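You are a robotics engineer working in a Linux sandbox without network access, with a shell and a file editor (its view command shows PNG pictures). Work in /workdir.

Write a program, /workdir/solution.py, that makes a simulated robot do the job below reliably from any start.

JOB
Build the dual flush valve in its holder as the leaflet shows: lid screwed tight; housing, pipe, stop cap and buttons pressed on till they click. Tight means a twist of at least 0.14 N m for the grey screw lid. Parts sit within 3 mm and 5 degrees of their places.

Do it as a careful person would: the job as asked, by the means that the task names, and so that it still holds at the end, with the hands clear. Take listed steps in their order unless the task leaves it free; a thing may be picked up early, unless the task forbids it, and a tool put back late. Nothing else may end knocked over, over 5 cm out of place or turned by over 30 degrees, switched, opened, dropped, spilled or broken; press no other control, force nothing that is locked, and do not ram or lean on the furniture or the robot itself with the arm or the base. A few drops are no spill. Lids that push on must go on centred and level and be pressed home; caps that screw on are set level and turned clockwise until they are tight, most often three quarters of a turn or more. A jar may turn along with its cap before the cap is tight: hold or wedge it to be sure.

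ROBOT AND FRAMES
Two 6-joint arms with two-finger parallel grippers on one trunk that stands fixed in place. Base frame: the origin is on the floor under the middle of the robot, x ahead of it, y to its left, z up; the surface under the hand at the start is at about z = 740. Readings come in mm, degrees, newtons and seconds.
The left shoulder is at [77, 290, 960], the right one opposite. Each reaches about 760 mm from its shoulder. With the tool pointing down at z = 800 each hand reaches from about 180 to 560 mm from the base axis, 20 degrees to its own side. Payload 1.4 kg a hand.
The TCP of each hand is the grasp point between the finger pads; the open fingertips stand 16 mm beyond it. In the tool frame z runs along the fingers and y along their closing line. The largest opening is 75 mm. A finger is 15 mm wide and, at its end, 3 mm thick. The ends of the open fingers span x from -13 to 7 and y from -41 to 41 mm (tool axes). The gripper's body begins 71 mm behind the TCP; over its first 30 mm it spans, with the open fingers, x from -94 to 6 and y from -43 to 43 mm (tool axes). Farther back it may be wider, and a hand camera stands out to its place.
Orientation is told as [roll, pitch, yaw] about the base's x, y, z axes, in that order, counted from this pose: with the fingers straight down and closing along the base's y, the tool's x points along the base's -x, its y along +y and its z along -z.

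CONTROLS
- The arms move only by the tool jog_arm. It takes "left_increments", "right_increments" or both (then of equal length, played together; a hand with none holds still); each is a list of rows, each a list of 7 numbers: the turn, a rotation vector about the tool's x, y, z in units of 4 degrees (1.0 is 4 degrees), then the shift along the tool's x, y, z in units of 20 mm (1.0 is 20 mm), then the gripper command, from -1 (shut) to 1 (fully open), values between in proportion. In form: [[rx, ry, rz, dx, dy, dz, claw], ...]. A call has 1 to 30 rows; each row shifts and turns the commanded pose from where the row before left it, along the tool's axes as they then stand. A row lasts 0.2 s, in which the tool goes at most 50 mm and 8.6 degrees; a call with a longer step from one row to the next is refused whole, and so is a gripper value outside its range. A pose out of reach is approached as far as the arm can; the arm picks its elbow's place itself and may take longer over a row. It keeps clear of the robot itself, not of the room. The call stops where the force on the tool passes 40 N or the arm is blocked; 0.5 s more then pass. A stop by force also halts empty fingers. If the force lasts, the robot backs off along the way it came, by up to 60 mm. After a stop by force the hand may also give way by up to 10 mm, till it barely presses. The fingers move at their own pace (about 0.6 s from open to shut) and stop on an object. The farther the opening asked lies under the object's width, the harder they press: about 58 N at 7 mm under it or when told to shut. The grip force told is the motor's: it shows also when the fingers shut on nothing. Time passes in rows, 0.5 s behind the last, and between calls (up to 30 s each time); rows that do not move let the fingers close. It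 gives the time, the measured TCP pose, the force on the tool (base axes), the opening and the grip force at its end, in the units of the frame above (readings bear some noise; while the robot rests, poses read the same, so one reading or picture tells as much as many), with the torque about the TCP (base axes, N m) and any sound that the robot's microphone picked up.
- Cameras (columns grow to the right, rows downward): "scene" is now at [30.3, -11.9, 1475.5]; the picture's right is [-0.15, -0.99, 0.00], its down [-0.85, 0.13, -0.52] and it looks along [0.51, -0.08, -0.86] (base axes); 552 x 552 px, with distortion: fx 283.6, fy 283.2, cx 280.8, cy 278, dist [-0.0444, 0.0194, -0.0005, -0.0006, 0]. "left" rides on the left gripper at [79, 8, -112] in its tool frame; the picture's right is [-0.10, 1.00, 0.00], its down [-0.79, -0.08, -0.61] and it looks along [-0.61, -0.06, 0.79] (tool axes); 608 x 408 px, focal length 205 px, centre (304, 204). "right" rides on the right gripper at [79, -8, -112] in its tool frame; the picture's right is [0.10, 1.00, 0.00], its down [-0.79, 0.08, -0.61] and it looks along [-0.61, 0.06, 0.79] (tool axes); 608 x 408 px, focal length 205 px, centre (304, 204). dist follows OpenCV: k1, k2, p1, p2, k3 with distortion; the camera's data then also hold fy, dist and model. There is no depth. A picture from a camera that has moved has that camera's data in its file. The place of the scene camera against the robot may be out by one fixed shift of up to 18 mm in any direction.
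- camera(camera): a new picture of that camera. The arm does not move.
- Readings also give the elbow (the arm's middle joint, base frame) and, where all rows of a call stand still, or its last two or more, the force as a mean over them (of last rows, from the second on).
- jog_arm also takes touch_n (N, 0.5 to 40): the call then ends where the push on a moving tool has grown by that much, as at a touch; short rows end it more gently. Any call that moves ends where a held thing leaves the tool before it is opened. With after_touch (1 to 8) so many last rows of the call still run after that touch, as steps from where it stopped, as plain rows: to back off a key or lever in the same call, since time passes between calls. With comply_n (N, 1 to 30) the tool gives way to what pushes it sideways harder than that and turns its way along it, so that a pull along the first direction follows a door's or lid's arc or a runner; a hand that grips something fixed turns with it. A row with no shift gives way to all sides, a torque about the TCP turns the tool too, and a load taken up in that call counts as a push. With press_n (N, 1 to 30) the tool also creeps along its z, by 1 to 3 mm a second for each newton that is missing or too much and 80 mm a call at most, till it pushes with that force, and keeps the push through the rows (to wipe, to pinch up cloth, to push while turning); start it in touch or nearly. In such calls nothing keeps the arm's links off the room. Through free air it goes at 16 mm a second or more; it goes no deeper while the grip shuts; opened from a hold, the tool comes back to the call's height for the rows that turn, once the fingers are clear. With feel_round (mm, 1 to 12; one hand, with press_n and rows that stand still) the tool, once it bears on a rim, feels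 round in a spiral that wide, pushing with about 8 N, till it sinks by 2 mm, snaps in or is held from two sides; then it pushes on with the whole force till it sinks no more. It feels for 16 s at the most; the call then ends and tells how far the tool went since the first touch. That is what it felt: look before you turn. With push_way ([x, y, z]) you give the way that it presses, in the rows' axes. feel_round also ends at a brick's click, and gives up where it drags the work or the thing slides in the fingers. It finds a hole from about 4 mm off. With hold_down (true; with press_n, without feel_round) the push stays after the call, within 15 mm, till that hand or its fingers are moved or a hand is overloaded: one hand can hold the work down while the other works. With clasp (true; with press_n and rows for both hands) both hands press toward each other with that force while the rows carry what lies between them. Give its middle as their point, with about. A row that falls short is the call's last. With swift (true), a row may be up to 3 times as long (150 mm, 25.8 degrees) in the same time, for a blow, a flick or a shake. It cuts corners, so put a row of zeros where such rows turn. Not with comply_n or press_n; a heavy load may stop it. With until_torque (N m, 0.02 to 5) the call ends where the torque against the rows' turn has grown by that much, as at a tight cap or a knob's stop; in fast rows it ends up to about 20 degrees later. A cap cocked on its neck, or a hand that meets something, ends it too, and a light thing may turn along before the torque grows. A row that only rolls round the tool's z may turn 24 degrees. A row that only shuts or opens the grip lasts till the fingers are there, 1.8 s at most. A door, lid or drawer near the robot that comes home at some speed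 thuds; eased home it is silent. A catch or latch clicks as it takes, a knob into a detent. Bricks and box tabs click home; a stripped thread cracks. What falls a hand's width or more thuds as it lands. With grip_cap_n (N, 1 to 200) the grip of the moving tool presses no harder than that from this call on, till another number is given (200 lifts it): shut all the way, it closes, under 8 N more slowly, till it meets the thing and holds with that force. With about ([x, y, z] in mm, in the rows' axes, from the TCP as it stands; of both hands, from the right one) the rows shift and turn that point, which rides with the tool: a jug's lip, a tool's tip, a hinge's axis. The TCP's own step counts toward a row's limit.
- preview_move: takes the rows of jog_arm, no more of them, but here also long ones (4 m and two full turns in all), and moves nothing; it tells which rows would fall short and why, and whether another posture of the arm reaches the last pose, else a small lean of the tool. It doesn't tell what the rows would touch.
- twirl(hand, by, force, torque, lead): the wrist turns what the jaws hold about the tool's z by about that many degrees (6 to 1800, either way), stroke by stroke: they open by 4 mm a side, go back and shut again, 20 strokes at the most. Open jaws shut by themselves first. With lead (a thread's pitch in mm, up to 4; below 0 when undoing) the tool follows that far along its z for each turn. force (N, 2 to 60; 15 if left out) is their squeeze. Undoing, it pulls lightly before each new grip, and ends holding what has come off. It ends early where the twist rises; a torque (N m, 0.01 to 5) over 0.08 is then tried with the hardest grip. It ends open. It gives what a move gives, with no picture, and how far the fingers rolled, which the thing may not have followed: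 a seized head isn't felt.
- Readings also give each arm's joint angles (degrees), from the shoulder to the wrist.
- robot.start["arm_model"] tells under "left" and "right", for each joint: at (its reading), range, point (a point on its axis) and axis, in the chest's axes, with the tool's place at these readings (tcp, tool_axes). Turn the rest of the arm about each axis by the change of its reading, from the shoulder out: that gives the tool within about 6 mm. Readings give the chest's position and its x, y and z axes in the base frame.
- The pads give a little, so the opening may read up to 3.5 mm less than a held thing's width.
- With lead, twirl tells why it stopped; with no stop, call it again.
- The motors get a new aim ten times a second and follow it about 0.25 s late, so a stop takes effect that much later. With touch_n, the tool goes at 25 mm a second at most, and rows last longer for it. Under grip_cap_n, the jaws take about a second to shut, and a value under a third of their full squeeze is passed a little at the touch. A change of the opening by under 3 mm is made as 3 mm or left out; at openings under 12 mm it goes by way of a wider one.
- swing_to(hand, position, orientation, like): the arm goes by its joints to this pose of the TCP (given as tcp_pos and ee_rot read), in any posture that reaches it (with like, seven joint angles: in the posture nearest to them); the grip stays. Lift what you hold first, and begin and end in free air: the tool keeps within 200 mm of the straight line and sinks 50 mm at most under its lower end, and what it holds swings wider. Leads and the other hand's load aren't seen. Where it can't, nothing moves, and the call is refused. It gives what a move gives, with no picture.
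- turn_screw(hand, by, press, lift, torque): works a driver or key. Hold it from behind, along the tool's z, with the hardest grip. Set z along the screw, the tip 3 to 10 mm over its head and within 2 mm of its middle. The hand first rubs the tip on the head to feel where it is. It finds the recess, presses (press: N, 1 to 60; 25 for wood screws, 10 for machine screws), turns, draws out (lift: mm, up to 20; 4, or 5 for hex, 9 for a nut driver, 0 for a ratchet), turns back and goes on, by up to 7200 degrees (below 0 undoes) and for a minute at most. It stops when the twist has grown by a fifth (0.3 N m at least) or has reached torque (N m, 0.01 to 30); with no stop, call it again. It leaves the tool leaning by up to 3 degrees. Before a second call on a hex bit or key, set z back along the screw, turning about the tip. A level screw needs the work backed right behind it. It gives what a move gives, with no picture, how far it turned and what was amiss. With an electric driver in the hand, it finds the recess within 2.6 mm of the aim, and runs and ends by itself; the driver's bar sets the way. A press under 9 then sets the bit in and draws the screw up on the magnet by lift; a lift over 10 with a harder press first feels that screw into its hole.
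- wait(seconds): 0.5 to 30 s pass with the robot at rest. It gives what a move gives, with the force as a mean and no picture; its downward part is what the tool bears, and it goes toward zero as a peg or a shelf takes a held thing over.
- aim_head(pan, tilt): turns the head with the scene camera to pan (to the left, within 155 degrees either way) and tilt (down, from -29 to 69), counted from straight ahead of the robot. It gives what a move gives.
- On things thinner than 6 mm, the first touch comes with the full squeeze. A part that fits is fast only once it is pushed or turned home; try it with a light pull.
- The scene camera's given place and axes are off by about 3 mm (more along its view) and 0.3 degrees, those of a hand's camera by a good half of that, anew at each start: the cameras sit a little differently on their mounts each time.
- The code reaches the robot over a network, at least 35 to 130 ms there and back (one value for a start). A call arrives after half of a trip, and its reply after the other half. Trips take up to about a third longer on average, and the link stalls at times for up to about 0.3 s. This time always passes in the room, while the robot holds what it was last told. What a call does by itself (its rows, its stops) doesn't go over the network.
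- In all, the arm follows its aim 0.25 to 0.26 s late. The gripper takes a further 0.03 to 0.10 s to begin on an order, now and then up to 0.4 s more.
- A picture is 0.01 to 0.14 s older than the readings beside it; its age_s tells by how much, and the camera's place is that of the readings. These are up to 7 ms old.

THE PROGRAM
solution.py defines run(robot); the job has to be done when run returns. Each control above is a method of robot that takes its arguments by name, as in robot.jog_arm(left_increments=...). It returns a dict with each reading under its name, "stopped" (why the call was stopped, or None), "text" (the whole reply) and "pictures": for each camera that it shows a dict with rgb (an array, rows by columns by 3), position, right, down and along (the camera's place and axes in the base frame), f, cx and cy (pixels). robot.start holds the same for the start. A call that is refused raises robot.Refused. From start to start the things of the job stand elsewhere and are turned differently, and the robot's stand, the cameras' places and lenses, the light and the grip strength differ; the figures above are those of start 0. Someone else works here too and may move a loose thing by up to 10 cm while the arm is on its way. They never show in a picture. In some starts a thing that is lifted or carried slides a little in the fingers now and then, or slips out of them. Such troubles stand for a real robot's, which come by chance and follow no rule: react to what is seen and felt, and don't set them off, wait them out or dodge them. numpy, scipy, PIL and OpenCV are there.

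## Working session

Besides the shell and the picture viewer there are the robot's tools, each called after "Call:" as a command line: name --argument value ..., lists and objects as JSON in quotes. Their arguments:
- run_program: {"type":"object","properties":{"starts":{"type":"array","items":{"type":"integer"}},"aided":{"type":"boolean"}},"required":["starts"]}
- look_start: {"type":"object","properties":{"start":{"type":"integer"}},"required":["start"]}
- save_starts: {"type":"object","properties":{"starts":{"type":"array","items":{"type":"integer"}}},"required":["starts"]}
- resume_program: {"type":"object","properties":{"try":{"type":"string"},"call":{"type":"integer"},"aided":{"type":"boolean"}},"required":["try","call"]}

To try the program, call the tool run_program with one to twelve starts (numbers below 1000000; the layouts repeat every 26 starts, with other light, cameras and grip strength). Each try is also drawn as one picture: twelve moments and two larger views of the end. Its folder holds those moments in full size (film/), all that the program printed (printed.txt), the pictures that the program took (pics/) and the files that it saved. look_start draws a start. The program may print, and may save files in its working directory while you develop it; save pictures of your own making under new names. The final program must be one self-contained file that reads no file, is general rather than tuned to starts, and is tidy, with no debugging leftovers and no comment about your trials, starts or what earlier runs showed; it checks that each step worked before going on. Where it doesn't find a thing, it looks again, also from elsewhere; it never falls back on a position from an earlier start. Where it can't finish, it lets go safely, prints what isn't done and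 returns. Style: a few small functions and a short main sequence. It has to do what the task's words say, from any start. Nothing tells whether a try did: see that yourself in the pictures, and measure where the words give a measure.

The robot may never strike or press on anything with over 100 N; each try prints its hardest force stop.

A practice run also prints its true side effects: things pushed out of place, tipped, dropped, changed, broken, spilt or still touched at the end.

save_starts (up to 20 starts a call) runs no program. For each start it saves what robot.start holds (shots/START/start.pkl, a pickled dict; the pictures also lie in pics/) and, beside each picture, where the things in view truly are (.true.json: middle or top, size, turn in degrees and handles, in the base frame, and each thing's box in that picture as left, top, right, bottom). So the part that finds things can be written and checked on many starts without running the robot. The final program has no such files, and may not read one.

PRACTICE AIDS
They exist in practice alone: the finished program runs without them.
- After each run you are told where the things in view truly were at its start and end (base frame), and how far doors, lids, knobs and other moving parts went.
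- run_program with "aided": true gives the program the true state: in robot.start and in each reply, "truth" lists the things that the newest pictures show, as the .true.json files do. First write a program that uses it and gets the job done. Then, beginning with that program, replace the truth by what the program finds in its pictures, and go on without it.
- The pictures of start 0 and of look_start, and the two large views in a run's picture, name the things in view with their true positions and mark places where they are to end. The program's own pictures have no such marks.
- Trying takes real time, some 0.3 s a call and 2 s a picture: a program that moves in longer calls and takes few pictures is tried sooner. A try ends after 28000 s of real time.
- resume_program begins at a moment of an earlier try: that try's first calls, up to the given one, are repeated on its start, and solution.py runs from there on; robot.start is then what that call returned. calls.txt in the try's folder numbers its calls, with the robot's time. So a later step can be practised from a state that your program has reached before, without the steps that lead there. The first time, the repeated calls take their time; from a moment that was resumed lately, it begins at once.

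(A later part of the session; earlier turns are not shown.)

```bash
cd /workdir && cat src/k_job.py
```

```text
# ---------------------------------------------------------------- the lid

TIGHT = 0.17   # N m beyond what the arm's own friction reads
THREAD = 720   # degrees that the lid takes to run down
STROKE_GAP = 70


def plan_stroke(world, body):
    """The arm, its pose on the lid at which a long clockwise stroke begins, and the stroke's angle."""
    poses, costs = grasps(LID)
    room = Room(world, body)
    costs = np.array([strain(arm, world.home(LID) @ poses[0], STROKE_GAP, 36, room) for arm in world.arms]) + costs
    worst = np.maximum.accumulate([np.roll(costs, count, axis=1) for count in range(8)])
    total = worst[1:] + (20 / np.arange(1, 8)).reshape(-1, 1, 1, 1)
    if np.isinf(total.min()):
        raise Trouble('no arm can turn the lid')
    count, arm, yaw, tilt = np.unravel_index(total.argmin(), total.shape)
    return world.arms[arm], poses[0, yaw, tilt], 15 * (count + 1)


def turn(arm, path, limit, push=0):
    """Goes along the path, 15 degrees at a time, until the twist passes the limit. Returns the twists read."""
    twists = []
    for piece in np.reshape(path[1:], (-1, 2, 6)):
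        arm.follow(piece, push=push)
        twists.append(arm.torque)
        if arm.torque > limit:
            break
    return twists


def stroke(arm, path, limit, squeeze):
    """Grips the lid, turns it, lets go and comes back. Returns the twists read."""
    arm.fingers(0, squeeze)
    if abs(arm.gap - LID.grips[0].width) > 3:
        raise Trouble('the fingers missed the lid')
    twists = turn(arm, path, limit, arm.thrust(-2 * UP, PAD))
    arm.fingers(STROKE_GAP)
    arm.resume()
    arm.follow(path[2 * len(twists) - 1::-1])
    return twists


def tighten(world, body):
    """Screws the lid on until it resists three times running. The grip is light: the pads slide, no thread strips."""
    arm, grasp, sweep = plan_stroke(world, body)
    arm.opening = STROKE_GAP
    travel(world, arm, arm.joints_for(at(z=36) @ world.home(LID) @ grasp))
    world.look(arm, doubts={body: SCREWED})
    start = world.home(LID) @ grasp
    arm.settle(start, PAD)
    path = arm.joints_for(turned(start, np.arange(0, -sweep - 1, -7.5), world.home(LID)[:3, 3]))
    limit, twists = np.median(turn(arm, path, np.inf)) + TIGHT, []
    arm.follow(path[-2::-1])
    while np.count_nonzero(np.greater(twists[-3:], limit)) < 3:
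        if 15 * len(twists) > 1.5 * THREAD:
            raise Trouble('the lid does not get tight')
        twists += stroke(arm, path, limit, 16 + max(0, 15 * len(twists) - THREAD - 45) / 15)
    arm.slide(at(z=36) @ arm.tool, rest=2)
    body.put(world.home(LID), [0.5, 0.5, 4, 0.5, 0.5, 2])
    world.look(arm, doubts={body: SCREWED})
    if length(offset(world, body)) > 2.7:
        raise Trouble('the lid does not sit right')


# ---------------------------------------------------------------- the job

def mount(world, body):
    part = body.part
    if not sits(world, body):
        fetch(world, body)
        fitting = (WasherFitting if part is WASHER else Fitting)(world, body)
        if not is_in(world, body):
            fitting.approach()
            fitting.enter()
        fitting.drive()
        fitting.leave()
    if not sits(world, body):
        raise Trouble(f'the {part.name} does not ' + ('click' if part.clicks else 'sit right'))
    body.move(body.T @ at(yaw=-nearest_yaw(world, body)), np.zeros(6))
    place = at(z=part.release[0] * (part is LID)) @ part.place
    world.kalman.expect(world.bodies[part.base].frame().inverse() @ body.frame(), place, [0.4, 0.4, 99, 0.4, 0.4, 0.3])
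    body.mounted = True


def do_step(world, body):
    """Mounts one part, beginning anew after any trouble."""
    for attempt in range(12):
        try:
            if attempt:
                back_off(world)
            if not locate(world, body):
                break
            if not body.mounted:
                mount(world, body)
            if body.part is LID:
                tighten(world, body)
            return
        except Trouble as trouble:
            print(f'Trying again: {trouble}.')
    raise Trouble(f'the {body.part.name} ' + ('could not be mounted' if body.known else 'was not found'))


def run(robot):
    world, to_do = World(robot), list(STEPS)
    try:
        survey(world)
        while to_do:
            do_step(world, world.bodies[to_do[0]])
            to_do.pop(0)
    except (Trouble, robot.Refused) as trouble:
        print(f'Stopped: {trouble}.')
        with suppress(Trouble, robot.Refused):
            back_off(world)
    for arm in world.arms:
        with suppress(Trouble, robot.Refused):
            park(world, arm)
    print('Not done: ' + ', '.join(part.name for part in to_do) if to_do else 'The valve is built.')
```

```bash
cd /workdir && cat src/e_arm.py && cat src/g_world.py
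```

```text
# ---------------------------------------------------------------- moving an arm

ROW_UNITS = np.array([4, 4, 4, 20, 20, 20])
FRICTION = np.array([0.3, 1.35, 0.6, 0.55, 0.55, 0.55])  # degrees by which a moving joint trails its command
LEANS = stack(*np.meshgrid(*[np.linspace(-2.4, 2.4, 5)] * 3)).reshape(-1, 3)


def camera_pose(shot):
    axes = np.column_stack([shot['right'], shot['down'], shot['along']])
    return pose(Rotation.from_matrix(axes).as_rotvec(degrees=True), shot['position'])


def joint_line(a, b, step):
    """Joint angles from a to b, with the tool going about `step` mm from one to the next."""
    tools = forward(np.linspace(a, b, 9))
    moves = twist(inv(tools[:-1]) @ tools[1:])
    count = int(8 * np.maximum(length(moves[:, 3:]), 5.5 * length(moves[:, :3])).max() / step) + 1
    return np.linspace(a, b, count + 1)[1:]


class Arm:
    """One arm: its calibration, and moves that make up for the friction in its soft joints."""

    PLAY = 0.12  # how far a joint's true angle strays from the calibrated one

    def __init__(self, robot, kalman, name):
        self.robot, self.kalman, self.name = robot, kalman, name
        self.side = 1 if name == 'left' else -1
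        self.nominal = at(60, 300 * self.side, 960)
        self.read(robot.start)
        self.aim, self.command, self.seen_at = self.q, forward(self.q), self.q
        self.opening, self.load, self.load_gap = WIDEST, None, 0
        self.way, self.sag = np.zeros(6), np.array([0, -0.2, -0.15, 0, 0, 0])
        self.foot = Link(kalman, self.nominal, [0.5] * 3 + [8] * 3)
        mount = inv(self.foot.local @ forward(self.q)) @ camera_pose(robot.start['pictures'][name])
        self.mount = Link(kalman, mount, [0.2, 0.2, 0.2, 1, 1, 2])
        self.errors = np.zeros((5, 6))
        kalman.join(self, np.r_[[1, 1, 1, 3, 2, 2], np.repeat([1, 0.7, 0.15, self.PLAY], 6)])

    def read(self, reply):
        """Takes the joint angles, refined by the finer reading of the tool's position."""
        a = reply[self.name + '_joint angles']
        q = np.array([-self.side * a[0], a[1], a[3], a[4], self.side * (a[5] - 90), self.side * a[6]])
        miss = apply(inv(self.nominal @ forward(q)), np.array(reply[self.name + '_tcp_pos']))
        self.q = q + np.linalg.pinv(jacobian(q)[3:], 0.05) @ miss
        self.gap, self.torque = reply[self.name + '_finger_gap'], reply[self.name + '_torque'][2]

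    def causes(self, q):
        """What each joint's error is proportional to: offset, gravity, gearing, backlash and chance."""
        upper, lower, hand = (np.radians(np.cumsum(q[..., 1:4], -1) - [0, 104, 180])[..., i] for i in range(3))
        wrist = -0.12 * np.sin(hand)
        elbow = wrist + 0.25 * np.cos(lower)
        gravity = stack(0, elbow + 0.45 * np.sin(upper), elbow, wrist, 0, 0)
        return stack(1, gravity, np.radians(q - [0, 40, 70, 60, 0, 0]), self.way, 1)

    def error(self, q):
        return (self.causes(q) * self.errors.T).sum(-1)

    def nudge(self, step):
        self.errors = self.errors + step.reshape(5, 6)

    def tool_at(self, q):
        return self.foot.local @ forward(q + self.error(q))

    def joints_for(self, T):
        """What the joints read when the tool truly is at T."""
        q = inverse(inv(self.foot.local) @ T)
        return q - self.error(q - self.errors[0])

    @property
    def tool(self):
        return self.tool_at(self.q)

    @property
    def pads(self):
        """A frame between the finger pads, with y along their closing line and x level."""
        T = self.tool @ pose(shift=PAD)
        return T @ pitched(np.degrees(np.arctan2(T[2, 0], T[2, 2])))

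    def frame(self):
        q = self.q + self.error(self.q)
        J = np.zeros((6, len(self.kalman.cov)))
        J[:, self.slots] = np.hstack([jacobian(q) * cause for cause in self.causes(self.q).T])
        return self.foot.own() @ Frame(forward(q), J)

    def camera(self):
        return self.frame() @ self.mount.own()

    def refresh(self):
        """The chance errors are drawn anew as far as the arm has moved."""
        keep = np.exp(-np.abs(self.q - self.seen_at).max() / 3 - 0.05)
        slots = slice(self.slots.stop - 6, self.slots.stop)
        self.kalman.redefine(slots, keep * np.eye(len(self.kalman.cov))[slots],
                             (1 - keep ** 2) * self.PLAY ** 2 * np.eye(6))
        self.errors[-1] *= keep
        self.seen_at = self.q

    def row(self, aim):
        """The next row, which takes the commanded pose to these joint angles."""
        step = (twist(inv(self.command) @ forward(aim)) / ROW_UNITS).round(2)
        self.aim, self.command = aim, nudged(self.command, step * ROW_UNITS)
        return [*step.tolist(), 2 * self.opening / WIDEST - 1]

    def send(self, aims, rest=0, **options):
        """Plays commanded joint angles, one for each row."""
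        aims = np.clip(aims, LOWEST - [0, 1, 4, 0.5, 0.5, 0.5], HIGHEST + 0.5)
        rows = [self.row(q) for aim in [*aims] + [aims[-1]] * rest for q in joint_line(self.aim, aim, 44)]
        text = ''
        for first in range(0, len(rows), 30):
            reply = self.robot.jog_arm(**{self.name + '_increments': rows[first:first + 30]}, **options)
            self.read(reply)
            text += reply['text']
            if self.load and self.load.part.clicks and ('snap' in text or 'click' in text):
                self.load.clicked = True
            if reply['stopped']:
                self.resume()
                raise Trouble(reply['stopped'])
        if 'out of reach' in text:
            self.resume()

    def resume(self):
        """Where the commanded pose is unknown, as after a stop, sets it to where the tool is."""
        self.aim, self.command = self.q, forward(self.q)
        T = self.nominal @ self.command
        angles = Rotation.from_matrix((T @ pitched(180))[:3, :3]).as_euler('xyz', degrees=True)
        with suppress(self.robot.Refused):
            self.read(self.robot.swing_to(hand=self.name, position=T[:3, 3].tolist(), orientation=angles.tolist()))

    def follow(self, path, rest=1, push=0, **options):
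        """Takes the joints through the path, each led by its friction; `push` adds to the commanded angles."""
        last, aims = self.q, []
        for q in path:
            moves = np.abs(q - last) > 0.4 * FRICTION.clip(0, 0.6)
            self.way, last = np.where(moves, np.sign(q - last), self.way), np.where(moves, q, last)
            aims.append(q + self.sag + FRICTION * self.way)
        self.send(np.array(aims) + push, rest, **options)

    def slide(self, T, step=8, **options):
        """Goes straight to T."""
        self.follow(self.joints_for(between(self.tool, T, step)), **options)

    def land(self, T, tip, height=16):
        """Backs off and comes straight down to T with the point `tip`, leaning so that no joint stands still."""
        q = self.joints_for(T)
        over = self.joints_for(lifted(T, height) @ pose(shift=tip) @ pose(LEANS) @ pose(shift=-tip))
        merit = (np.abs(over - q) / [1, 1.5, 1.5, 1.5, 1.5, 1.5]).clip(0, 1) + 0.2 * (np.sign(q - over) == self.way)
        over = over[np.argmax(merit.sum(1) - 0.15 * length(LEANS) + leeway(over).clip(None, 0))]
        back = np.linspace(self.q, over, 3) + 0.7 * FRICTION * np.sign(over - self.q)
        self.way = np.sign(q - over)
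        self.send(np.vstack([back, np.linspace(over, q, 6) + FRICTION * self.way]) + self.sag, rest=1)

    def is_at(self, T, tip, within, way=UP):
        """Whether `tip` is that near to its place at T: beside the line along `way`, and in height."""
        miss = apply(self.tool, tip) - apply(T, tip)
        return length(miss - miss[2] * way) < within[0] and abs(miss[2]) < within[1]

    def settle(self, T, tip, within=(1.5, 1.5), way=UP):
        """Lands at T, again and again with a corrected aim, until `tip` is near enough."""
        for turn in range(9):
            self.land(T, tip)
            gain = np.clip(length(apply(self.tool, tip) - apply(T, tip)) / 3, 0.3, 0.8)
            self.sag = (self.sag + gain * (self.joints_for(T) - self.q)).clip(-3, 3)
            if self.is_at(T, tip, np.multiply(within, 1 + turn / 8), way):
                break

    def rates(self, tip):
        """How the point `tip` moves for a degree of each joint."""
        return self.tool[:3, :3] @ (adjoint(pose(shift=tip)) @ jacobian(self.q))[3:]

    def dip(self, tip, depth):
        """Lowers the tool by the shoulder alone. Friction holds the other joints exactly where they are."""
        aim = self.aim - 0.7 * FRICTION * self.way
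        aim[1] = self.aim[1] + FRICTION[1] * (1 - self.way[1]) - depth / self.rates(tip)[2, 1]
        self.way[1] = 1
        self.send(np.linspace(self.aim, aim, 3)[1:], rest=1)

    def thrust(self, force, tip):
        """What has to be added to the commanded angles for the point `tip` to push with this force."""
        return force @ self.rates(tip) / RAD / STIFFNESS

    def fingers(self, opening, squeeze=30):
        self.opening = min(opening, WIDEST)
        self.send([self.aim], rest=1, grip_cap_n=squeeze)
# ---------------------------------------------------------------- finding and following the parts

SEEN, FOUND = 0.45, 0.65  # least scores of a fit that confirms a part's pose, and of one that finds it anew
GRID = stack(*np.meshgrid(np.arange(100.0, 900, 5), np.arange(-750.0, 750, 5), indexing='ij'), TABLE)

# How far a part may have moved unseen: degrees about x, y, z, then mm along them.
PUSHED = [0.1, 0.1, 8, 7, 7, 0.1]  # on the table
TIPPED = [10, 10, 8, 4, 4, 4]      # as it fell
SLID = [1, 8, 1, 3, 0.2, 5]        # in the fingers
STUCK = [3, 3, 2, 1, 1, 14]        # on its way home
SCREWED = [1, 1, 60, 1, 1, 4]      # on its thread


def resting(part, tilt, roll=0.0, height=0.0):
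    """The part's pose on the table at this tilt, with its middle over the origin."""
    T = pitched(tilt) @ at(yaw=roll)
    middle = apply(T, part.shape.middle) if tilt % 180 else np.zeros(3)
    lowest = apply(T, part.shape.rows[:, :3])[:, 2].min() - 0.4 if tilt else 0
    return at(-middle[0], -middle[1], TABLE + height - lowest) @ T


def likely_poses(part, dropped):
    """The ways in which the part may stand or lie: as it is laid out, and also as it may fall."""
    heights = {{WASHER: 16, PIPE: 8}.get(part, 0)} | ({0} if dropped else set())
    standing = [resting(part, 0, yaw, z) for yaw in range(0, max(part.symmetry, 1), 15) for z in heights]
    lying = {HOUSING: [(90, 0), (90, 30), (90, 60)], TUBE: [(97, 0)]}.get(part, [])
    if dropped and part in (BLUE, GREEN, CAP, PIPE):
        lying = [(90, 0)]
    return standing + [at(yaw=yaw) @ resting(part, *way) for way in lying for yaw in range(0, 360, 15)]


def lookalikes(body):
    """Other poses in which a resting part may look much the same: turned about its axis or end for end."""
    ends = [body.T, turned(body.T, 180, body.centre)] if body.part.symmetry else []
    rolls = {HOUSING: np.arange(0, 90, 22.5), LID: range(0, 180, 30)}.get(body.part, (0,))
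    return [T @ at(yaw=roll) for T in ends for roll in rolls][1:]


def swung(body):
    """Poses of a held part that has swung far round between the pads."""
    pads = body.arm.pads
    return pads @ pitched(np.r_[-60:0:15, 15:61:15]) @ inv(pads) @ body.T


class World:
    """The two arms and all that is believed about the things on the table."""

    def __init__(self, robot):
        self.robot, self.kalman = robot, Filter()
        self.arms = [Arm(robot, self.kalman, name) for name in ('left', 'right')]
        self.bodies = {part: Body(self.kalman, part) for part in [HOLDER] + STEPS}
        self.bare = np.zeros(GRID.shape[:2], np.float32)
        self.peg_board = np.zeros((0, 3))
        self.holder_way = np.zeros(3)
        for arm in self.arms:
            self.align_camera(arm, Picture(robot.start['pictures'][arm.name], arm))
        gripper_depth.cache_clear()

    def align_camera(self, arm, picture):
        """Finds from the fingers' outline how the camera sits on its mount."""
        picture.depth[:], frame = 1e4, arm.mount.own().inverse()
        fit = picture.fit(Part('fingers', 'black', FingerOutline(arm.gap), 360), frame.T, self.kalman.spread(frame), ())
        if fit and fit.score > SEEN:
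            self.kalman.update(frame, fit.info, fit.pull)

    def known(self):
        return sorted((body for body in self.bodies.values() if body.known), key=lambda body: -body.shape.reach)

    def others(self, but, camera):
        return [(other.shape, inv(camera) @ other.T) for other in self.known() if other not in but]

    def shoot(self, arm):
        arm.refresh()
        return Picture(self.robot.camera(camera=arm.name)['pictures'][arm.name], arm)

    def fit(self, arm, picture, body, T, doubt=(0,) * 6):
        """Fits a known body from the guess T, with this doubt on top of the filter's own."""
        camera = arm.camera()
        cov = self.kalman.spread(camera.inverse() @ body.frame()) + body.roughness + body.noise(T, doubt)
        return picture.fit(body.part, inv(camera.T) @ T, cov, self.others([body], camera.T))

    def reconsider(self, arm, picture, body, doubt):
        """Moves the body to another pose if the picture clearly favours that."""
        def score_after(score, guesses, doubt, gain):
            fits = [self.fit(arm, picture, body, T, doubt) for T in guesses if score + gain < 1]
            best = max(filter(None, fits), key=lambda fit: fit.score, default=None)
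            if not best or best.score < max(FOUND - 0.1, score + gain):
                return score
            body.move(arm.camera().T @ best.T, doubt)
            return best.score

        fit = self.fit(arm, picture, body, body.T)
        score = fit.score if fit else 0
        if score < FOUND or doubt is not SLID:
            score = score_after(score, [body.T], doubt, 0.15)
        if doubt is PUSHED:
            score = score_after(score, lookalikes(body), doubt, 0.06)
            score_after(score, [body.T], TIPPED, 0.2)
        if doubt is SLID and score < SEEN:
            score_after(score, swung(body), doubt, 0.2)

    def track(self, arm, picture, body, doubt):
        """Follows a known body. Returns its score, or None if it is out of view or, like the held washer, deformed."""
        if length(body.centre - arm.camera().T[:3, 3]) > 300 + 8 * body.shape.reach or body.arm and body.part is WASHER:
            return None
        if doubt:
            self.reconsider(arm, picture, body, doubt)
        fit = self.fit(arm, picture, body, body.T)
        if fit and fit.score > SEEN:
            frame = arm.camera().inverse() @ body.frame()
            sight = apply(frame.T, body.shape.middle)
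            blur = (1.2 if body.arm or body.part.colour == 'chrome' else 0.3) / picture.focal / body.shape.size
            depth = np.r_[0, 0, 0, sight @ frame.T[:3, :3]] * length(sight) * blur
            self.kalman.update(frame, fit.info, fit.pull, body.roughness + np.outer(depth, depth))
        return fit and fit.score

    def candidates(self, picture, camera, body, poses):
        """The few poses on the table that best suit the colours: the part's own inside, the table's all round."""
        part, found, view = body.part, [], inv(camera)
        where = GRID[length(GRID - camera[:3, 3]) < 380 + 6 * body.shape.reach]
        tint = picture.tint(part.colour) * (picture.depth > 1e3)
        wood = np.maximum(picture.tint('wood'), 0.5 * (picture.depth < 1e3)).astype(np.float32)
        for T in poses:
            inside = apply(T, picture.coloured(part, T)[:48])
            spots = where - [0, 0, TABLE]
            for count in (3, 10):
                chance = sample(tint, picture.project(apply(view, spots[:, None] + inside[:count]))).mean(1)
                spots = spots[chance > 0.45]
            if not len(spots):
                continue
            ways = at(yaw=np.arange(0, 360, 22.5))[:, :3, 0]
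            around = inside[(inside @ ways.T).argmax(0)] + 9 * ways
            score = (sample(tint, picture.project(apply(view, spots[:, None] + inside))).mean(1)
                     + 0.7 * sample(wood, picture.project(apply(view, spots[:, None] + around))).mean(1))
            found += [(score[i], at(*spots[i]) @ T) for i in np.argsort(-score)[:12]]
        best = []
        for score, T in sorted(found, key=lambda item: -item[0]):
            marks = apply(T, part.shape.cloud[:12])
            if score > 0.9 and all(length(marks - other).mean() > 4 + 0.15 * part.shape.reach for other, _ in best):
                best.append((marks, T))
            if len(best) == 6:
                break
        return [T for _, T in best]

    def rivals(self, body, T):
        """The bodies that this one would overlap at T."""
        cloud = apply(T, body.shape.cloud[:150])
        return [other for other in self.known() if other is not body
                and length(other.centre - cloud.mean(0)) < other.shape.reach + body.shape.reach
                and (other.shape.distance(apply(inv(other.T), cloud)) < 1).mean() > 0.1]

    def find(self, arm, picture, body, guesses, least, slack=(0,) * 6):
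        """Fits the part from each guess, and takes the best fit if it proves more than `least`."""
        camera = arm.camera()
        doubt = np.sqrt(np.diag(self.kalman.spread(camera)))
        best = (least, None, None)
        for T in guesses:
            rivals = [] if self.is_over_home(body, T) else self.rivals(body, T)
            sight = apply(T, body.shape.middle) - camera.T[:3, 3]
            ray = np.r_[0, 0, 0, sight @ T[:3, :3] / sight[2] * min(doubt[3:].max(), 3 + 5 * doubt[:3].max())]
            cov = body.noise(T, np.hypot(slack, [0.7 * doubt[:3].max()] * 2 + [7, 4, 4, 1])) + np.outer(ray, ray)
            cov[2, 2] += 100 * (body.part is HOUSING)
            fit = picture.fit(body.part, inv(camera.T) @ T, cov, self.others([body] + rivals, camera.T))
            if fit and fit.proof > max([best[0]] + [other.score + 0.05 + other.mounted for other in rivals]):
                best = (fit.proof, fit, T, rivals)
        if best[1] is None:
            return False
        body.score, fit, T, rivals = best
        for other in rivals:
            other.forget()
        body.put(T, np.hypot(slack, [0.3, 0.3, 10, 50, 50, 0.4]))
        self.kalman.cov[body.slots, body.slots][2, 2] += 200 * (body.part is HOUSING)
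        self.kalman.update(camera.inverse() @ body.frame(), fit.info, fit.pull, 0.05 * np.eye(6))
        return True

    def home(self, part):
        return self.bodies[part.base].T @ part.place

    def is_over_home(self, body, T, within=12):
        ready = body.part.base and self.bodies[body.part.base].mounted
        return ready and length((T - self.home(body.part))[:2, 3]) < within

    def search(self, arm, picture, body):
        """Searches the picture for a part. One that was lost may also lie askew, or hang on its way home."""
        part, lost, least = body.part, body.lost_at is not None, max(FOUND, body.score + 0.03)
        guesses = self.candidates(picture, arm.camera().T, body, likely_poses(part, lost))
        if self.find(arm, picture, body, guesses, least):
            self.find(arm, picture, body, lookalikes(body), body.score)
        elif lost and not body.known:
            if self.is_over_home(body, body.lost_at, 60):
                guesses += list(at(z=np.arange(0, part.entry + 6, 8)) @ self.home(part))
            self.find(arm, picture, body, guesses, least, TIPPED)

    def orient_holder(self, arm, picture, holder):
        """The holder looks much the same end for end, so the evidence of all pictures is summed."""
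        fits = [self.fit(arm, picture, holder, holder.T @ at(yaw=yaw)) for yaw in (0, 180)]
        if all(fits):
            self.holder_way += (fits[0].score - fits[1].score) * holder.T[:3, 0]
        if self.holder_way @ holder.T[:3, 0] < 0:
            holder.move(holder.T @ at(yaw=180), np.zeros(6))

    def map_table(self, arm, picture):
        points = apply(inv(arm.camera().T), GRID)
        near = picture.in_view(points) & (length(points) < 550)
        self.bare = np.maximum(self.bare, near * sample(picture.tint('wood', 2), picture.project(points)))

    def look(self, arm, seek=(), doubts=None):
        """Takes a picture, follows what is known and searches for the bodies in `seek`. Returns the scores."""
        picture = self.shoot(arm)
        scores = {body: self.track(arm, picture, body, (doubts or {}).get(body)) for body in self.known()}
        for body in seek:
            self.search(arm, picture, body)
        if self.bodies[HOLDER].known and not self.bodies[HOLDER].mounted:
            self.orient_holder(arm, picture, self.bodies[HOLDER])
        self.map_table(arm, picture)
        return scores
```

```bash
cd /workdir && cat src/b_parts.py src/d_filter.py src/f_vision.py
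```

```text
# ---------------------------------------------------------------- the valve

@dataclass
class Grip:
    """The fingers close across the upright line through (x, 0), and reach down to z."""
    z: float
    width: float
    x: float = 0.0
    yaws: tuple = None
    cost: float = 0.0


@dataclass(eq=False)
class Part:
    name: str
    colour: str
    shape: Shape
    symmetry: int = 0         # smallest turn after which it looks the same; 0 for a round part
    base: 'Part' = None       # what it is mounted on
    place: np.ndarray = None  # its pose on that base
    entry: float = 0.0        # height over its place at which it begins to fit
    snug: float = 0.0         # height over its place at which it meets its last tight fit
    release: tuple = (0,)     # heights over its place at which it may be let go
    clicks: bool = False
    grips: tuple = ()
    squeeze: float = 30.0


HOLDER = Part('holder', 'black', Shape(
    box(-80, 80, -50, 50, 0, 4.8, 1), Round(30.1, 4.8, 24.8, 20.3, bevel=0.8), box(-54.2, -39.9, -8, 8, 4.8, 25, 0.8),
    box(36.6, 56, -22.5, -14.6, 4.8, 35.6, 1), box(36.6, 56, 14.6, 22.5, 4.8, 35.6, 1),
    box(36.6, 56, -14.6, 14.6, 4.8, 24.8, 0.8),
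    *[Round(3.9, 4.8, 6.2, x=x, y=y) for x in (-68, 68) for y in (-38, 38)]), 360)
SEAT = Part('valve seat', 'white', Shape(
    Round(19.9, 0, 17.1), Round(30.1, 17.1, 22), Round(26.1, 22, 29, bevel=1), Round(11.2, 29, 32, bevel=1),
    Round(4.1, 32, 77, bevel=1.5), box(-55, -28, -8, 8, 17.5, 22), Round(6.1, 22, 57, x=-48),
    Round(3, 57, 115.6, x=-48, bevel=1.5), Round(14, 17.1, 36.4, 11.5, x=47), box(28, 35.5, -11, 11, 17.5, 22)),
    360, HOLDER, at(z=8.5), 16.3, 16.3, grips=(Grip(46, 8), Grip(58, 8, cost=0.5)))
WASHER = Part('seal washer', 'red', Shape(Round(22, 0, 4, 11.4, bevel=0.7)),
              0, SEAT, at(z=29), 48, 3, (5,), grips=(Grip(-3, 43), Grip(0.8, 43, cost=9)), squeeze=4)
TUBE = Part('lift tube', 'grey', Shape(Round(21.3, 0, 2.8), Round(9.9, 2.8, 96, bevel=2), Round(14.5, 23.5, 28.3)),
            0, SEAT, at(z=33), 44, 44, (0, 10, 20), grips=(Grip(45, 20), Grip(68, 20, cost=0.5)))
BLUE = Part('blue float', 'blue', Shape(Round(21.9, 0, 29.2, 10.4, bevel=1.8)),
            0, TUBE, at(z=28), 68, 68, (0, 20, 40), grips=(Grip(10, 44),))
RING = Part('ring weight', 'chrome', Shape(Round(17.1, 0, 8.9, 10.7, bevel=0.7)),
            0, TUBE, at(z=58), 38, 38, (0, 10, 20), grips=(Grip(2, 34),))
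HOUSING = Part('housing', 'white', Shape(
    Round(28.6, 0, 16.2, 26.8), Round(28.6, 44, 97, 26.8), Round(28.6, 83.7, 89.7, 27.9, bevel=0),
    Round(28.6, 97, 100, 23.4), Round(24.9, 100, 113.7, 23.4),
    *[box(26.4, 28.2, -5.9, 5.9, 16.2, 44, 0.1, yaw) for yaw in (45, 135, 225, 315)]),
    90, SEAT, at(z=22), 107, 7, (0,), True, (Grip(72, 57), Grip(52, 57, cost=0.5)), 60)
GREEN = Part('green float', 'green', Shape(Round(14.8, 0, 27.2, 3.2, bevel=1.6)),
             0, SEAT, at(x=-48, z=57), 59, 59, (0, 20, 40), grips=(Grip(11, 30),))
CAP = Part('stop cap', 'yellow', Shape(Round(8, 0, 13, bevel=1.5)),
           0, SEAT, at(x=-48, z=106.5), 9, 9, (0,), True, (Grip(3, 16),), 60)
PIPE = Part('overflow pipe', 'black', Shape(Round(10.5, 0, 119.7, 8.6, bevel=0.7)),
            0, SEAT, at(x=47, z=22.5), 14, 14, (0,), True, (Grip(75, 21), Grip(100, 21, cost=0.5)), 60)
LID = Part('screw lid', 'grey', Shape(
    Round(28.8, 0, 14.6), Round(28.1, 14.6, 17.9, 24.8), *[box(x - 3, x + 3, -6.8, 6.8, 14.6, 22.5) for x in (-8.9, 14.2)]),
    360, HOUSING, at(z=103.5), 10, 10, (6,), grips=(Grip(4, 57.5),))
SMALL = Part('small button', 'chrome', Shape(
    segment(23.9, 6.4, 7.7, 15.5), Round(1.9, 15, 15.55, x=14, bevel=0)),
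    360, LID, at(z=14.6), 8, 8, (0,), True, (Grip(6.5, 17.5, 15.2, (90, 270)),), 60)
LARGE = Part('large button', 'chrome', Shape(
    segment(24, -3.1, 7.8, 15.6), Round(4.2, 15, 15.65, x=8.7, bevel=0)),
    360, LID, at(z=14.6, yaw=180), 8, 8, (0,), True, (Grip(6.5, 48, 0, (0, 180)), Grip(6.5, 27, 10.5, (90, 270))), 60)
STEPS = [SEAT, WASHER, TUBE, BLUE, RING, HOUSING, GREEN, CAP, PIPE, LID, SMALL, LARGE]

PEG_BOARD = Shape(box(-27, 143, -32, 32, 0, 8), box(-14, 14, -14, 14, 8, 16), Round(5, 8, 34, x=57), Round(8, 8, 34, x=113))
# ---------------------------------------------------------------- estimation

class Frame:
    """A pose, and its twist for a change of the filter's state."""

    def __init__(self, T, J):
        self.T, self.J = T, J

    def __matmul__(self, other):
        return Frame(self.T @ other.T, adjoint(other.T) @ self.J + other.J)

    def inverse(self):
        return Frame(inv(self.T), -adjoint(inv(self.T)) @ self.J)


class Filter:
    """Kalman filter over the errors of its members' estimates."""

    def __init__(self):
        self.cov, self.members = np.zeros((0, 0)), []

    def join(self, member, sigmas):
        member.slots = slice(len(self.cov), len(self.cov) + len(sigmas))
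        self.cov = block_diag(self.cov, np.diag(np.square(sigmas)))
        self.members.append(member)

    def spread(self, frame):
        return frame.J @ self.cov @ frame.J.T

    def update(self, frame, info, pull, noise=0):
        """Takes in a measurement of the frame's twist: its information matrix, and that times the twist."""
        shared = self.cov @ frame.J.T
        gain = shared @ inv(np.eye(6) + info @ (frame.J @ shared + noise))
        self.cov = self.cov - gain @ info @ shared.T
        self.cov = (self.cov + self.cov.T) / 2
        for member in self.members:
            member.nudge(gain[member.slots] @ pull)

    def expect(self, frame, T, sigmas):
        """Takes in that the frame is known to lie at T."""
        info = np.diag(1 / np.square(sigmas))
        self.update(frame, info, info @ twist(inv(frame.T) @ T))

    def redefine(self, slots, J, noise):
        """Some slots become a linear function of the state, plus noise."""
        F = np.eye(len(self.cov))
        F[slots] = J
        self.cov = F @ self.cov @ F.T
        self.cov[slots, slots] += noise


class Link:
    """A pose that the filter estimates."""

    def __init__(self, kalman, T, sigmas):
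        self.kalman, self.local = kalman, T
        kalman.join(self, sigmas)

    def nudge(self, step):
        if self.local is not None:
            self.local = nudged(self.local, step)

    def own(self):
        return Frame(self.local, np.eye(len(self.kalman.cov))[self.slots])


class Body(Link):
    """What is believed about a part: where it is, and which arm holds it."""

    def __init__(self, kalman, part):
        super().__init__(kalman, None, np.zeros(6))
        self.part, self.shape = part, part.shape
        self.arm, self.mounted, self.clicked, self.score = None, False, False, 0.0
        self.lost_at, self.last_rest = None, None
        self.roughness = np.diag(np.square([8 / self.shape.reach] * 3 + [0.15] * 3))  # of any fit to a picture

    @property
    def known(self):
        return self.local is not None

    @property
    def T(self):
        return self.arm.tool @ self.local if self.arm else self.local

    @property
    def centre(self):
        return apply(self.T, self.shape.middle)

    def frame(self):
        return self.arm.frame() @ self.own() if self.arm else self.own()

    def noise(self, T, sigmas):
        """Covariance of the twist at T, for errors about the part's middle or, if it is held, about the pads."""
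        A = adjoint(inv(self.arm.pads if self.arm else at(*apply(T, self.shape.middle))) @ T)
        return A @ np.diag(np.square(sigmas)) @ A.T

    def put(self, T, sigmas):
        self.local, self.arm = T, None
        self.kalman.redefine(self.slots, 0, self.noise(T, sigmas))

    def loosen(self, sigmas):
        self.kalman.cov[self.slots, self.slots] += self.noise(self.T, sigmas)

    def move(self, T, sigmas):
        """The part is found to be at T, this far from where it was believed to be."""
        frame = self.own() @ Frame(inv(self.T) @ T, 0)
        self.local = frame.T
        self.kalman.redefine(self.slots, frame.J, self.noise(T, sigmas))

    def hand_to(self, arm):
        """From now on the part moves with this arm, or with none."""
        frame = arm.frame().inverse() @ self.frame() if arm else self.frame()
        self.local, self.arm = frame.T, arm
        self.kalman.redefine(self.slots, frame.J, 0)

    def forget(self):
        self.lost_at = self.T
        self.local, self.arm, self.mounted, self.score = None, None, False, 0.0
# ---------------------------------------------------------------- pictures

# Colours as log(red / green), log(green / blue) and a small share of the log brightness against the table's.
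COLOURS = {'wood': (0.21, 0.39, -0.02), 'black': (0.06, 0.04, -0.17), 'grey': (0.02, 0.02, -0.07),
           'white': (0.01, 0.03, 0.02), 'red': (0.85, 0.12, 0), 'blue': (-0.32, -0.34, -0.04),
           'green': (-0.35, 0.45, -0.04), 'yellow': (0.13, 0.82, 0.02)}
SHADES = {'black': {'grey': 0.7}, 'grey': {'white': 0.7, 'black': 0.7}, 'white': {'grey': 0.7},
          'chrome': {'white': 1, 'grey': 1, 'black': 0.9}}
NORMAL_SAMPLES = np.random.default_rng(1).normal(size=(1500, 6)) * np.linspace(0, 1.5, 1500)[:, None] ** 0.5


def sample(image, uv):
    """Values of the image at pixel positions; zero outside it."""
    flat = uv.reshape(-1, 2).astype(np.float32)
    padded = np.resize(flat, (len(flat) // 256 + 1, 256, 2))
    values = cv2.remap(image, padded, None, cv2.INTER_LINEAR).reshape(-1, *image.shape[2:])
    return values[:len(flat)].reshape(uv.shape[:-1] + image.shape[2:])


def thinned(items, count):
    return items[::len(items) // count + 1]


@lru_cache(maxsize=None)
def gripper_depth(arm, gap, focal, width, height):
    """For each pixel of a hand camera, how far it sees before it meets its own gripper."""
    u, v = np.meshgrid(np.arange(1, width, 2) - width / 2, np.arange(1, height, 2) - height / 2)
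    rays, depth = stack(u / focal, v / focal, 1), np.full(u.shape, 1e4, np.float32)
    near = (np.abs(rays[..., 0]) < 1) & (rays[..., 1] > -0.3)
    steps = np.arange(60.0, 160, 2)
    inside = gripper_distance(apply(arm.mount.local, rays[near][:, None] * steps[:, None]), gap) < 1.5
    depth[near] = np.where(inside.any(1), steps[inside.argmax(1)], 1e4)
    return cv2.resize(depth, (width, height), interpolation=cv2.INTER_NEAREST)


@dataclass
class Edges:
    """Edge points of a model as a camera should see them."""
    points: np.ndarray   # in the part's frame
    pixels: np.ndarray
    normals: np.ndarray  # in the picture
    outer: np.ndarray    # which lie on the silhouette
    J: np.ndarray        # pixels along the normal for a twist of the part
    share: float         # how much of the silhouette is in view


@dataclass
class Fit:
    T: np.ndarray        # the part's pose in the camera's frame
    info: np.ndarray
    pull: np.ndarray
    score: float         # how well the edges agree
    proof: float         # the same, cut for a part that is largely hidden or off its colour


class Picture:
    """A hand camera's picture, to which models are fitted. Poses are in the camera's frame."""

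    def __init__(self, shot, arm):
        self.focal, self.centre = shot['f'], np.array([shot['cx'], shot['cy']]) - 0.5
        self.rgb = cv2.GaussianBlur(shot['rgb'].astype(np.float32), (0, 0), 0.6)
        self.depth = gripper_depth(arm, round(arm.gap), self.focal, *self.rgb.shape[1::-1]).copy()
        self.depth[:3] = self.depth[-3:] = self.depth[:, :3] = self.depth[:, -3:] = 0
        self.faint = (3 + 0.05 * self.rgb.mean(2, keepdims=True))
        self.dx, self.dy = (cv2.Scharr(self.rgb, -1, *order) / 32 / self.faint for order in ((1, 0), (0, 1)))
        self.classes, self.maps = self.classify(), {}

    def classify(self):
        """Each pixel's chance of being of each colour. The grey gripper serves as the white reference."""
        logs = np.log(self.rgb + 4)
        hue = -np.diff(logs, axis=2)
        hue -= np.median(hue[-78:-8, 250:360], axis=(0, 1))
        wood = length(hue - COLOURS['wood'][:2]) < 0.12
        light = np.median(logs[wood, 0]) if wood.sum() > 500 else np.log(170)
        values = np.dstack([hue, 0.15 * (logs.max(2) - light)])
        chances = {name: np.exp(-length(values - np.float32(c)) / 0.035) + 1e-30 for name, c in COLOURS.items()}
        total = sum(chances.values())
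        return {name: (chance / total).astype(np.float32) for name, chance in chances.items()}

    def tint(self, colour, blur=0.7):
        if (colour, blur) not in self.maps:
            shades = {**SHADES.get(colour, {}), colour: 1}
            chance = sum(share * self.classes[name] for name, share in shades.items() if name in self.classes)
            self.maps[colour, blur] = cv2.GaussianBlur(chance, (0, 0), blur)
        return self.maps[colour, blur]

    def directions(self, blur):
        """The edges' directions, as doubled angles so that dark-light and light-dark agree."""
        if blur not in self.maps:
            xx, yy, xy = (self.dx ** 2).sum(2), (self.dy ** 2).sum(2), (self.dx * self.dy).sum(2)
            field = np.dstack([xx - yy, 2 * xy]) / (xx + yy + 1.5)[..., None]
            self.maps[blur] = cv2.GaussianBlur(field, (0, 0), blur)
        return self.maps[blur]

    def project(self, points):
        return points[..., :2] / np.maximum(points[..., 2:], 1) * self.focal + self.centre

    def in_view(self, points, others=()):
        seen = (points[..., 2] > 30) & (points[..., 2] < sample(self.depth, self.project(points).round()))
        for shape, T in others:
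            if seen.any() and length(np.cross(unit(points[seen]), apply(T, shape.middle))).min() < shape.reach:
                seen[seen] = ~shape.hides(apply(inv(T), points[seen]), inv(T)[:3, 3], -0.5)
        return seen

    def edges(self, shape, T, others):
        p, normal, outer = shape.outline(inv(T)[:3, 3])
        points, N = apply(T, p), normal @ T[:3, :3].T
        pixels, seen = self.project(points), self.in_view(points, others)
        share = seen[outer].mean() if outer.any() else 0.0
        inner, rim = np.flatnonzero(seen & ~outer), np.flatnonzero(seen & outer)
        if len(inner) and len(rim):
            apart, nearest = cKDTree(pixels[rim]).query(pixels[inner])
            seen[inner[(apart < 3) & (np.abs((N[rim[nearest]] * N[inner]).sum(1)) > 0.7)]] = False
        p, N, normal = p[seen], N[seen], normal[seen]
        rate = normal * self.focal / (points[seen, 2] * length(N[:, :2]))[:, None]
        return Edges(p, pixels[seen], unit(N[:, :2]), outer[seen], np.c_[RAD * np.cross(p, rate), rate], share)

    def peaks(self, edges, span):
        """Offsets along each normal at which the picture has an edge, and how clear each is."""
        offsets = np.arange(-span, span + 0.1, 0.5)
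        uv = edges.pixels[:, None] + offsets[:, None] * edges.normals[:, None]
        dx, dy, nx, ny = sample(self.dx, uv), sample(self.dy, uv), *edges.normals.T[..., None, None]
        across, along = cv2.GaussianBlur(length(dx * nx + dy * ny), (3, 1), 0), length(dx * ny - dy * nx)
        left, middle, right = across[:, :-2], across[:, 1:-1], across[:, 2:]
        peak = (middle > left) & (middle >= right) & (middle > 2 * along[:, 1:-1])
        offsets = offsets[1:-1] + peak * 0.25 * (left - right) / np.minimum(left + right - 2 * middle, -1e-6)
        return offsets, peak * middle ** 2 / (middle ** 2 + 1)

    def coloured(self, part, T):
        """Points of the part that should show its colour. Chrome mirrors the table except on top."""
        cloud = part.shape.cloud
        if part.colour == 'chrome':
            cloud = cloud[cloud[:, 2] > cloud[:, 2].max() - 1.5]
        return cloud[:120]

    def search(self, part, T, cov, edges, others):
        """The best of many poses drawn about T, in ever closer rounds."""
        keep = thinned(np.flatnonzero(edges.outer), 110), thinned(np.flatnonzero(~edges.outer), 50)
        keep = np.concatenate(keep)
        points, normals = edges.points[keep], edges.normals[keep]
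        doubled = np.c_[normals[:, 0] ** 2 - normals[:, 1] ** 2, 2 * normals.prod(1)] / len(keep)
        inside = self.coloured(part, T)
        inside = inside[self.in_view(apply(T, inside), others)][:40]
        draws = NORMAL_SAMPLES @ np.linalg.cholesky(cov).T * [1, 1, part.symmetry > 0, 1, 1, 1]
        spread, best, size = np.sqrt(((edges.J @ cov) * edges.J).sum(1).mean()), np.zeros(6), 1.0
        while spread * size > 1.2:
            blur = float(np.clip(np.round(spread * size / 3), 1, 6))
            steps = best + size * draws
            poses = nudged(T, steps)
            score = (sample(self.directions(blur), self.project(apply(poses, points))) * doubled).sum((1, 2))
            score *= 1 + 0.5 * blur
            if len(inside):
                score += sample(self.tint(part.colour, blur), self.project(apply(poses, inside))).mean(1)
            best = steps[np.argmax(score - 0.004 * ((steps @ inv(cov)) * steps).sum(1))]
            size /= 2.5
        return best

    def fit(self, part, guess, cov, others):
        """Fits the model to the picture's edges, from a guess with this covariance. None if too little shows."""
        cov = cov + np.diag([0, 0, 400 * (part.symmetry == 0), 0, 0, 0])
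        T, prior = guess, inv(cov)
        for span, sigma in ((0, 0), (4, 1.6), (3, 0.9), (2.5, 0.6)):
            edges = self.edges(part.shape, T, others)
            if edges.share < 0.2 or edges.outer.sum() < 6:
                return None
            if not span:
                T = nudged(T, self.search(part, T, cov, edges, others))
                continue
            offsets, clear = self.peaks(edges, span)
            J, step = np.c_[edges.J, edges.outer], np.zeros(7)
            trust = np.where(edges.outer, 1, 0.5) * min(0.3, 50 / len(J)) / sigma ** 2
            off = np.r_[twist(inv(guess) @ T), 0]
            stiff = block_diag(prior, 1 / 0.2 ** 2)
            for _ in range(5):
                near = clear * np.exp(-0.5 * ((offsets - (J @ step)[:, None]) / sigma) ** 2)
                found = near.sum(1) / (near.sum(1) + 0.25)
                miss = (near * offsets).sum(1) / (near.sum(1) + 1e-9)
                info, pull = (J.T * found * trust) @ J, J.T @ (found * trust * miss)
                step = np.linalg.solve(info + stiff, pull - stiff @ off)
            T = nudged(T, step[:6])
        spill = info[:6, 6] / (info[6, 6] + stiff[6, 6])
        info, pull = info[:6, :6] - np.outer(spill, info[6, :6]), pull[:6] - spill * pull[6]
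        inside = apply(T, self.coloured(part, T))
        inside = inside[self.in_view(inside, others)]
        colour = sample(self.tint(part.colour), self.project(inside)).mean() if len(inside) else 0.5
        support = np.average(found, weights=np.where(edges.outer, 1, 0.4)) / 0.75
        score = support * min(1, 0.55 + 0.65 * colour)
        return Fit(T, info, pull + info @ off[:6], score, score * min(1, 0.3 + edges.share) * min(1, 0.3 + colour))
```

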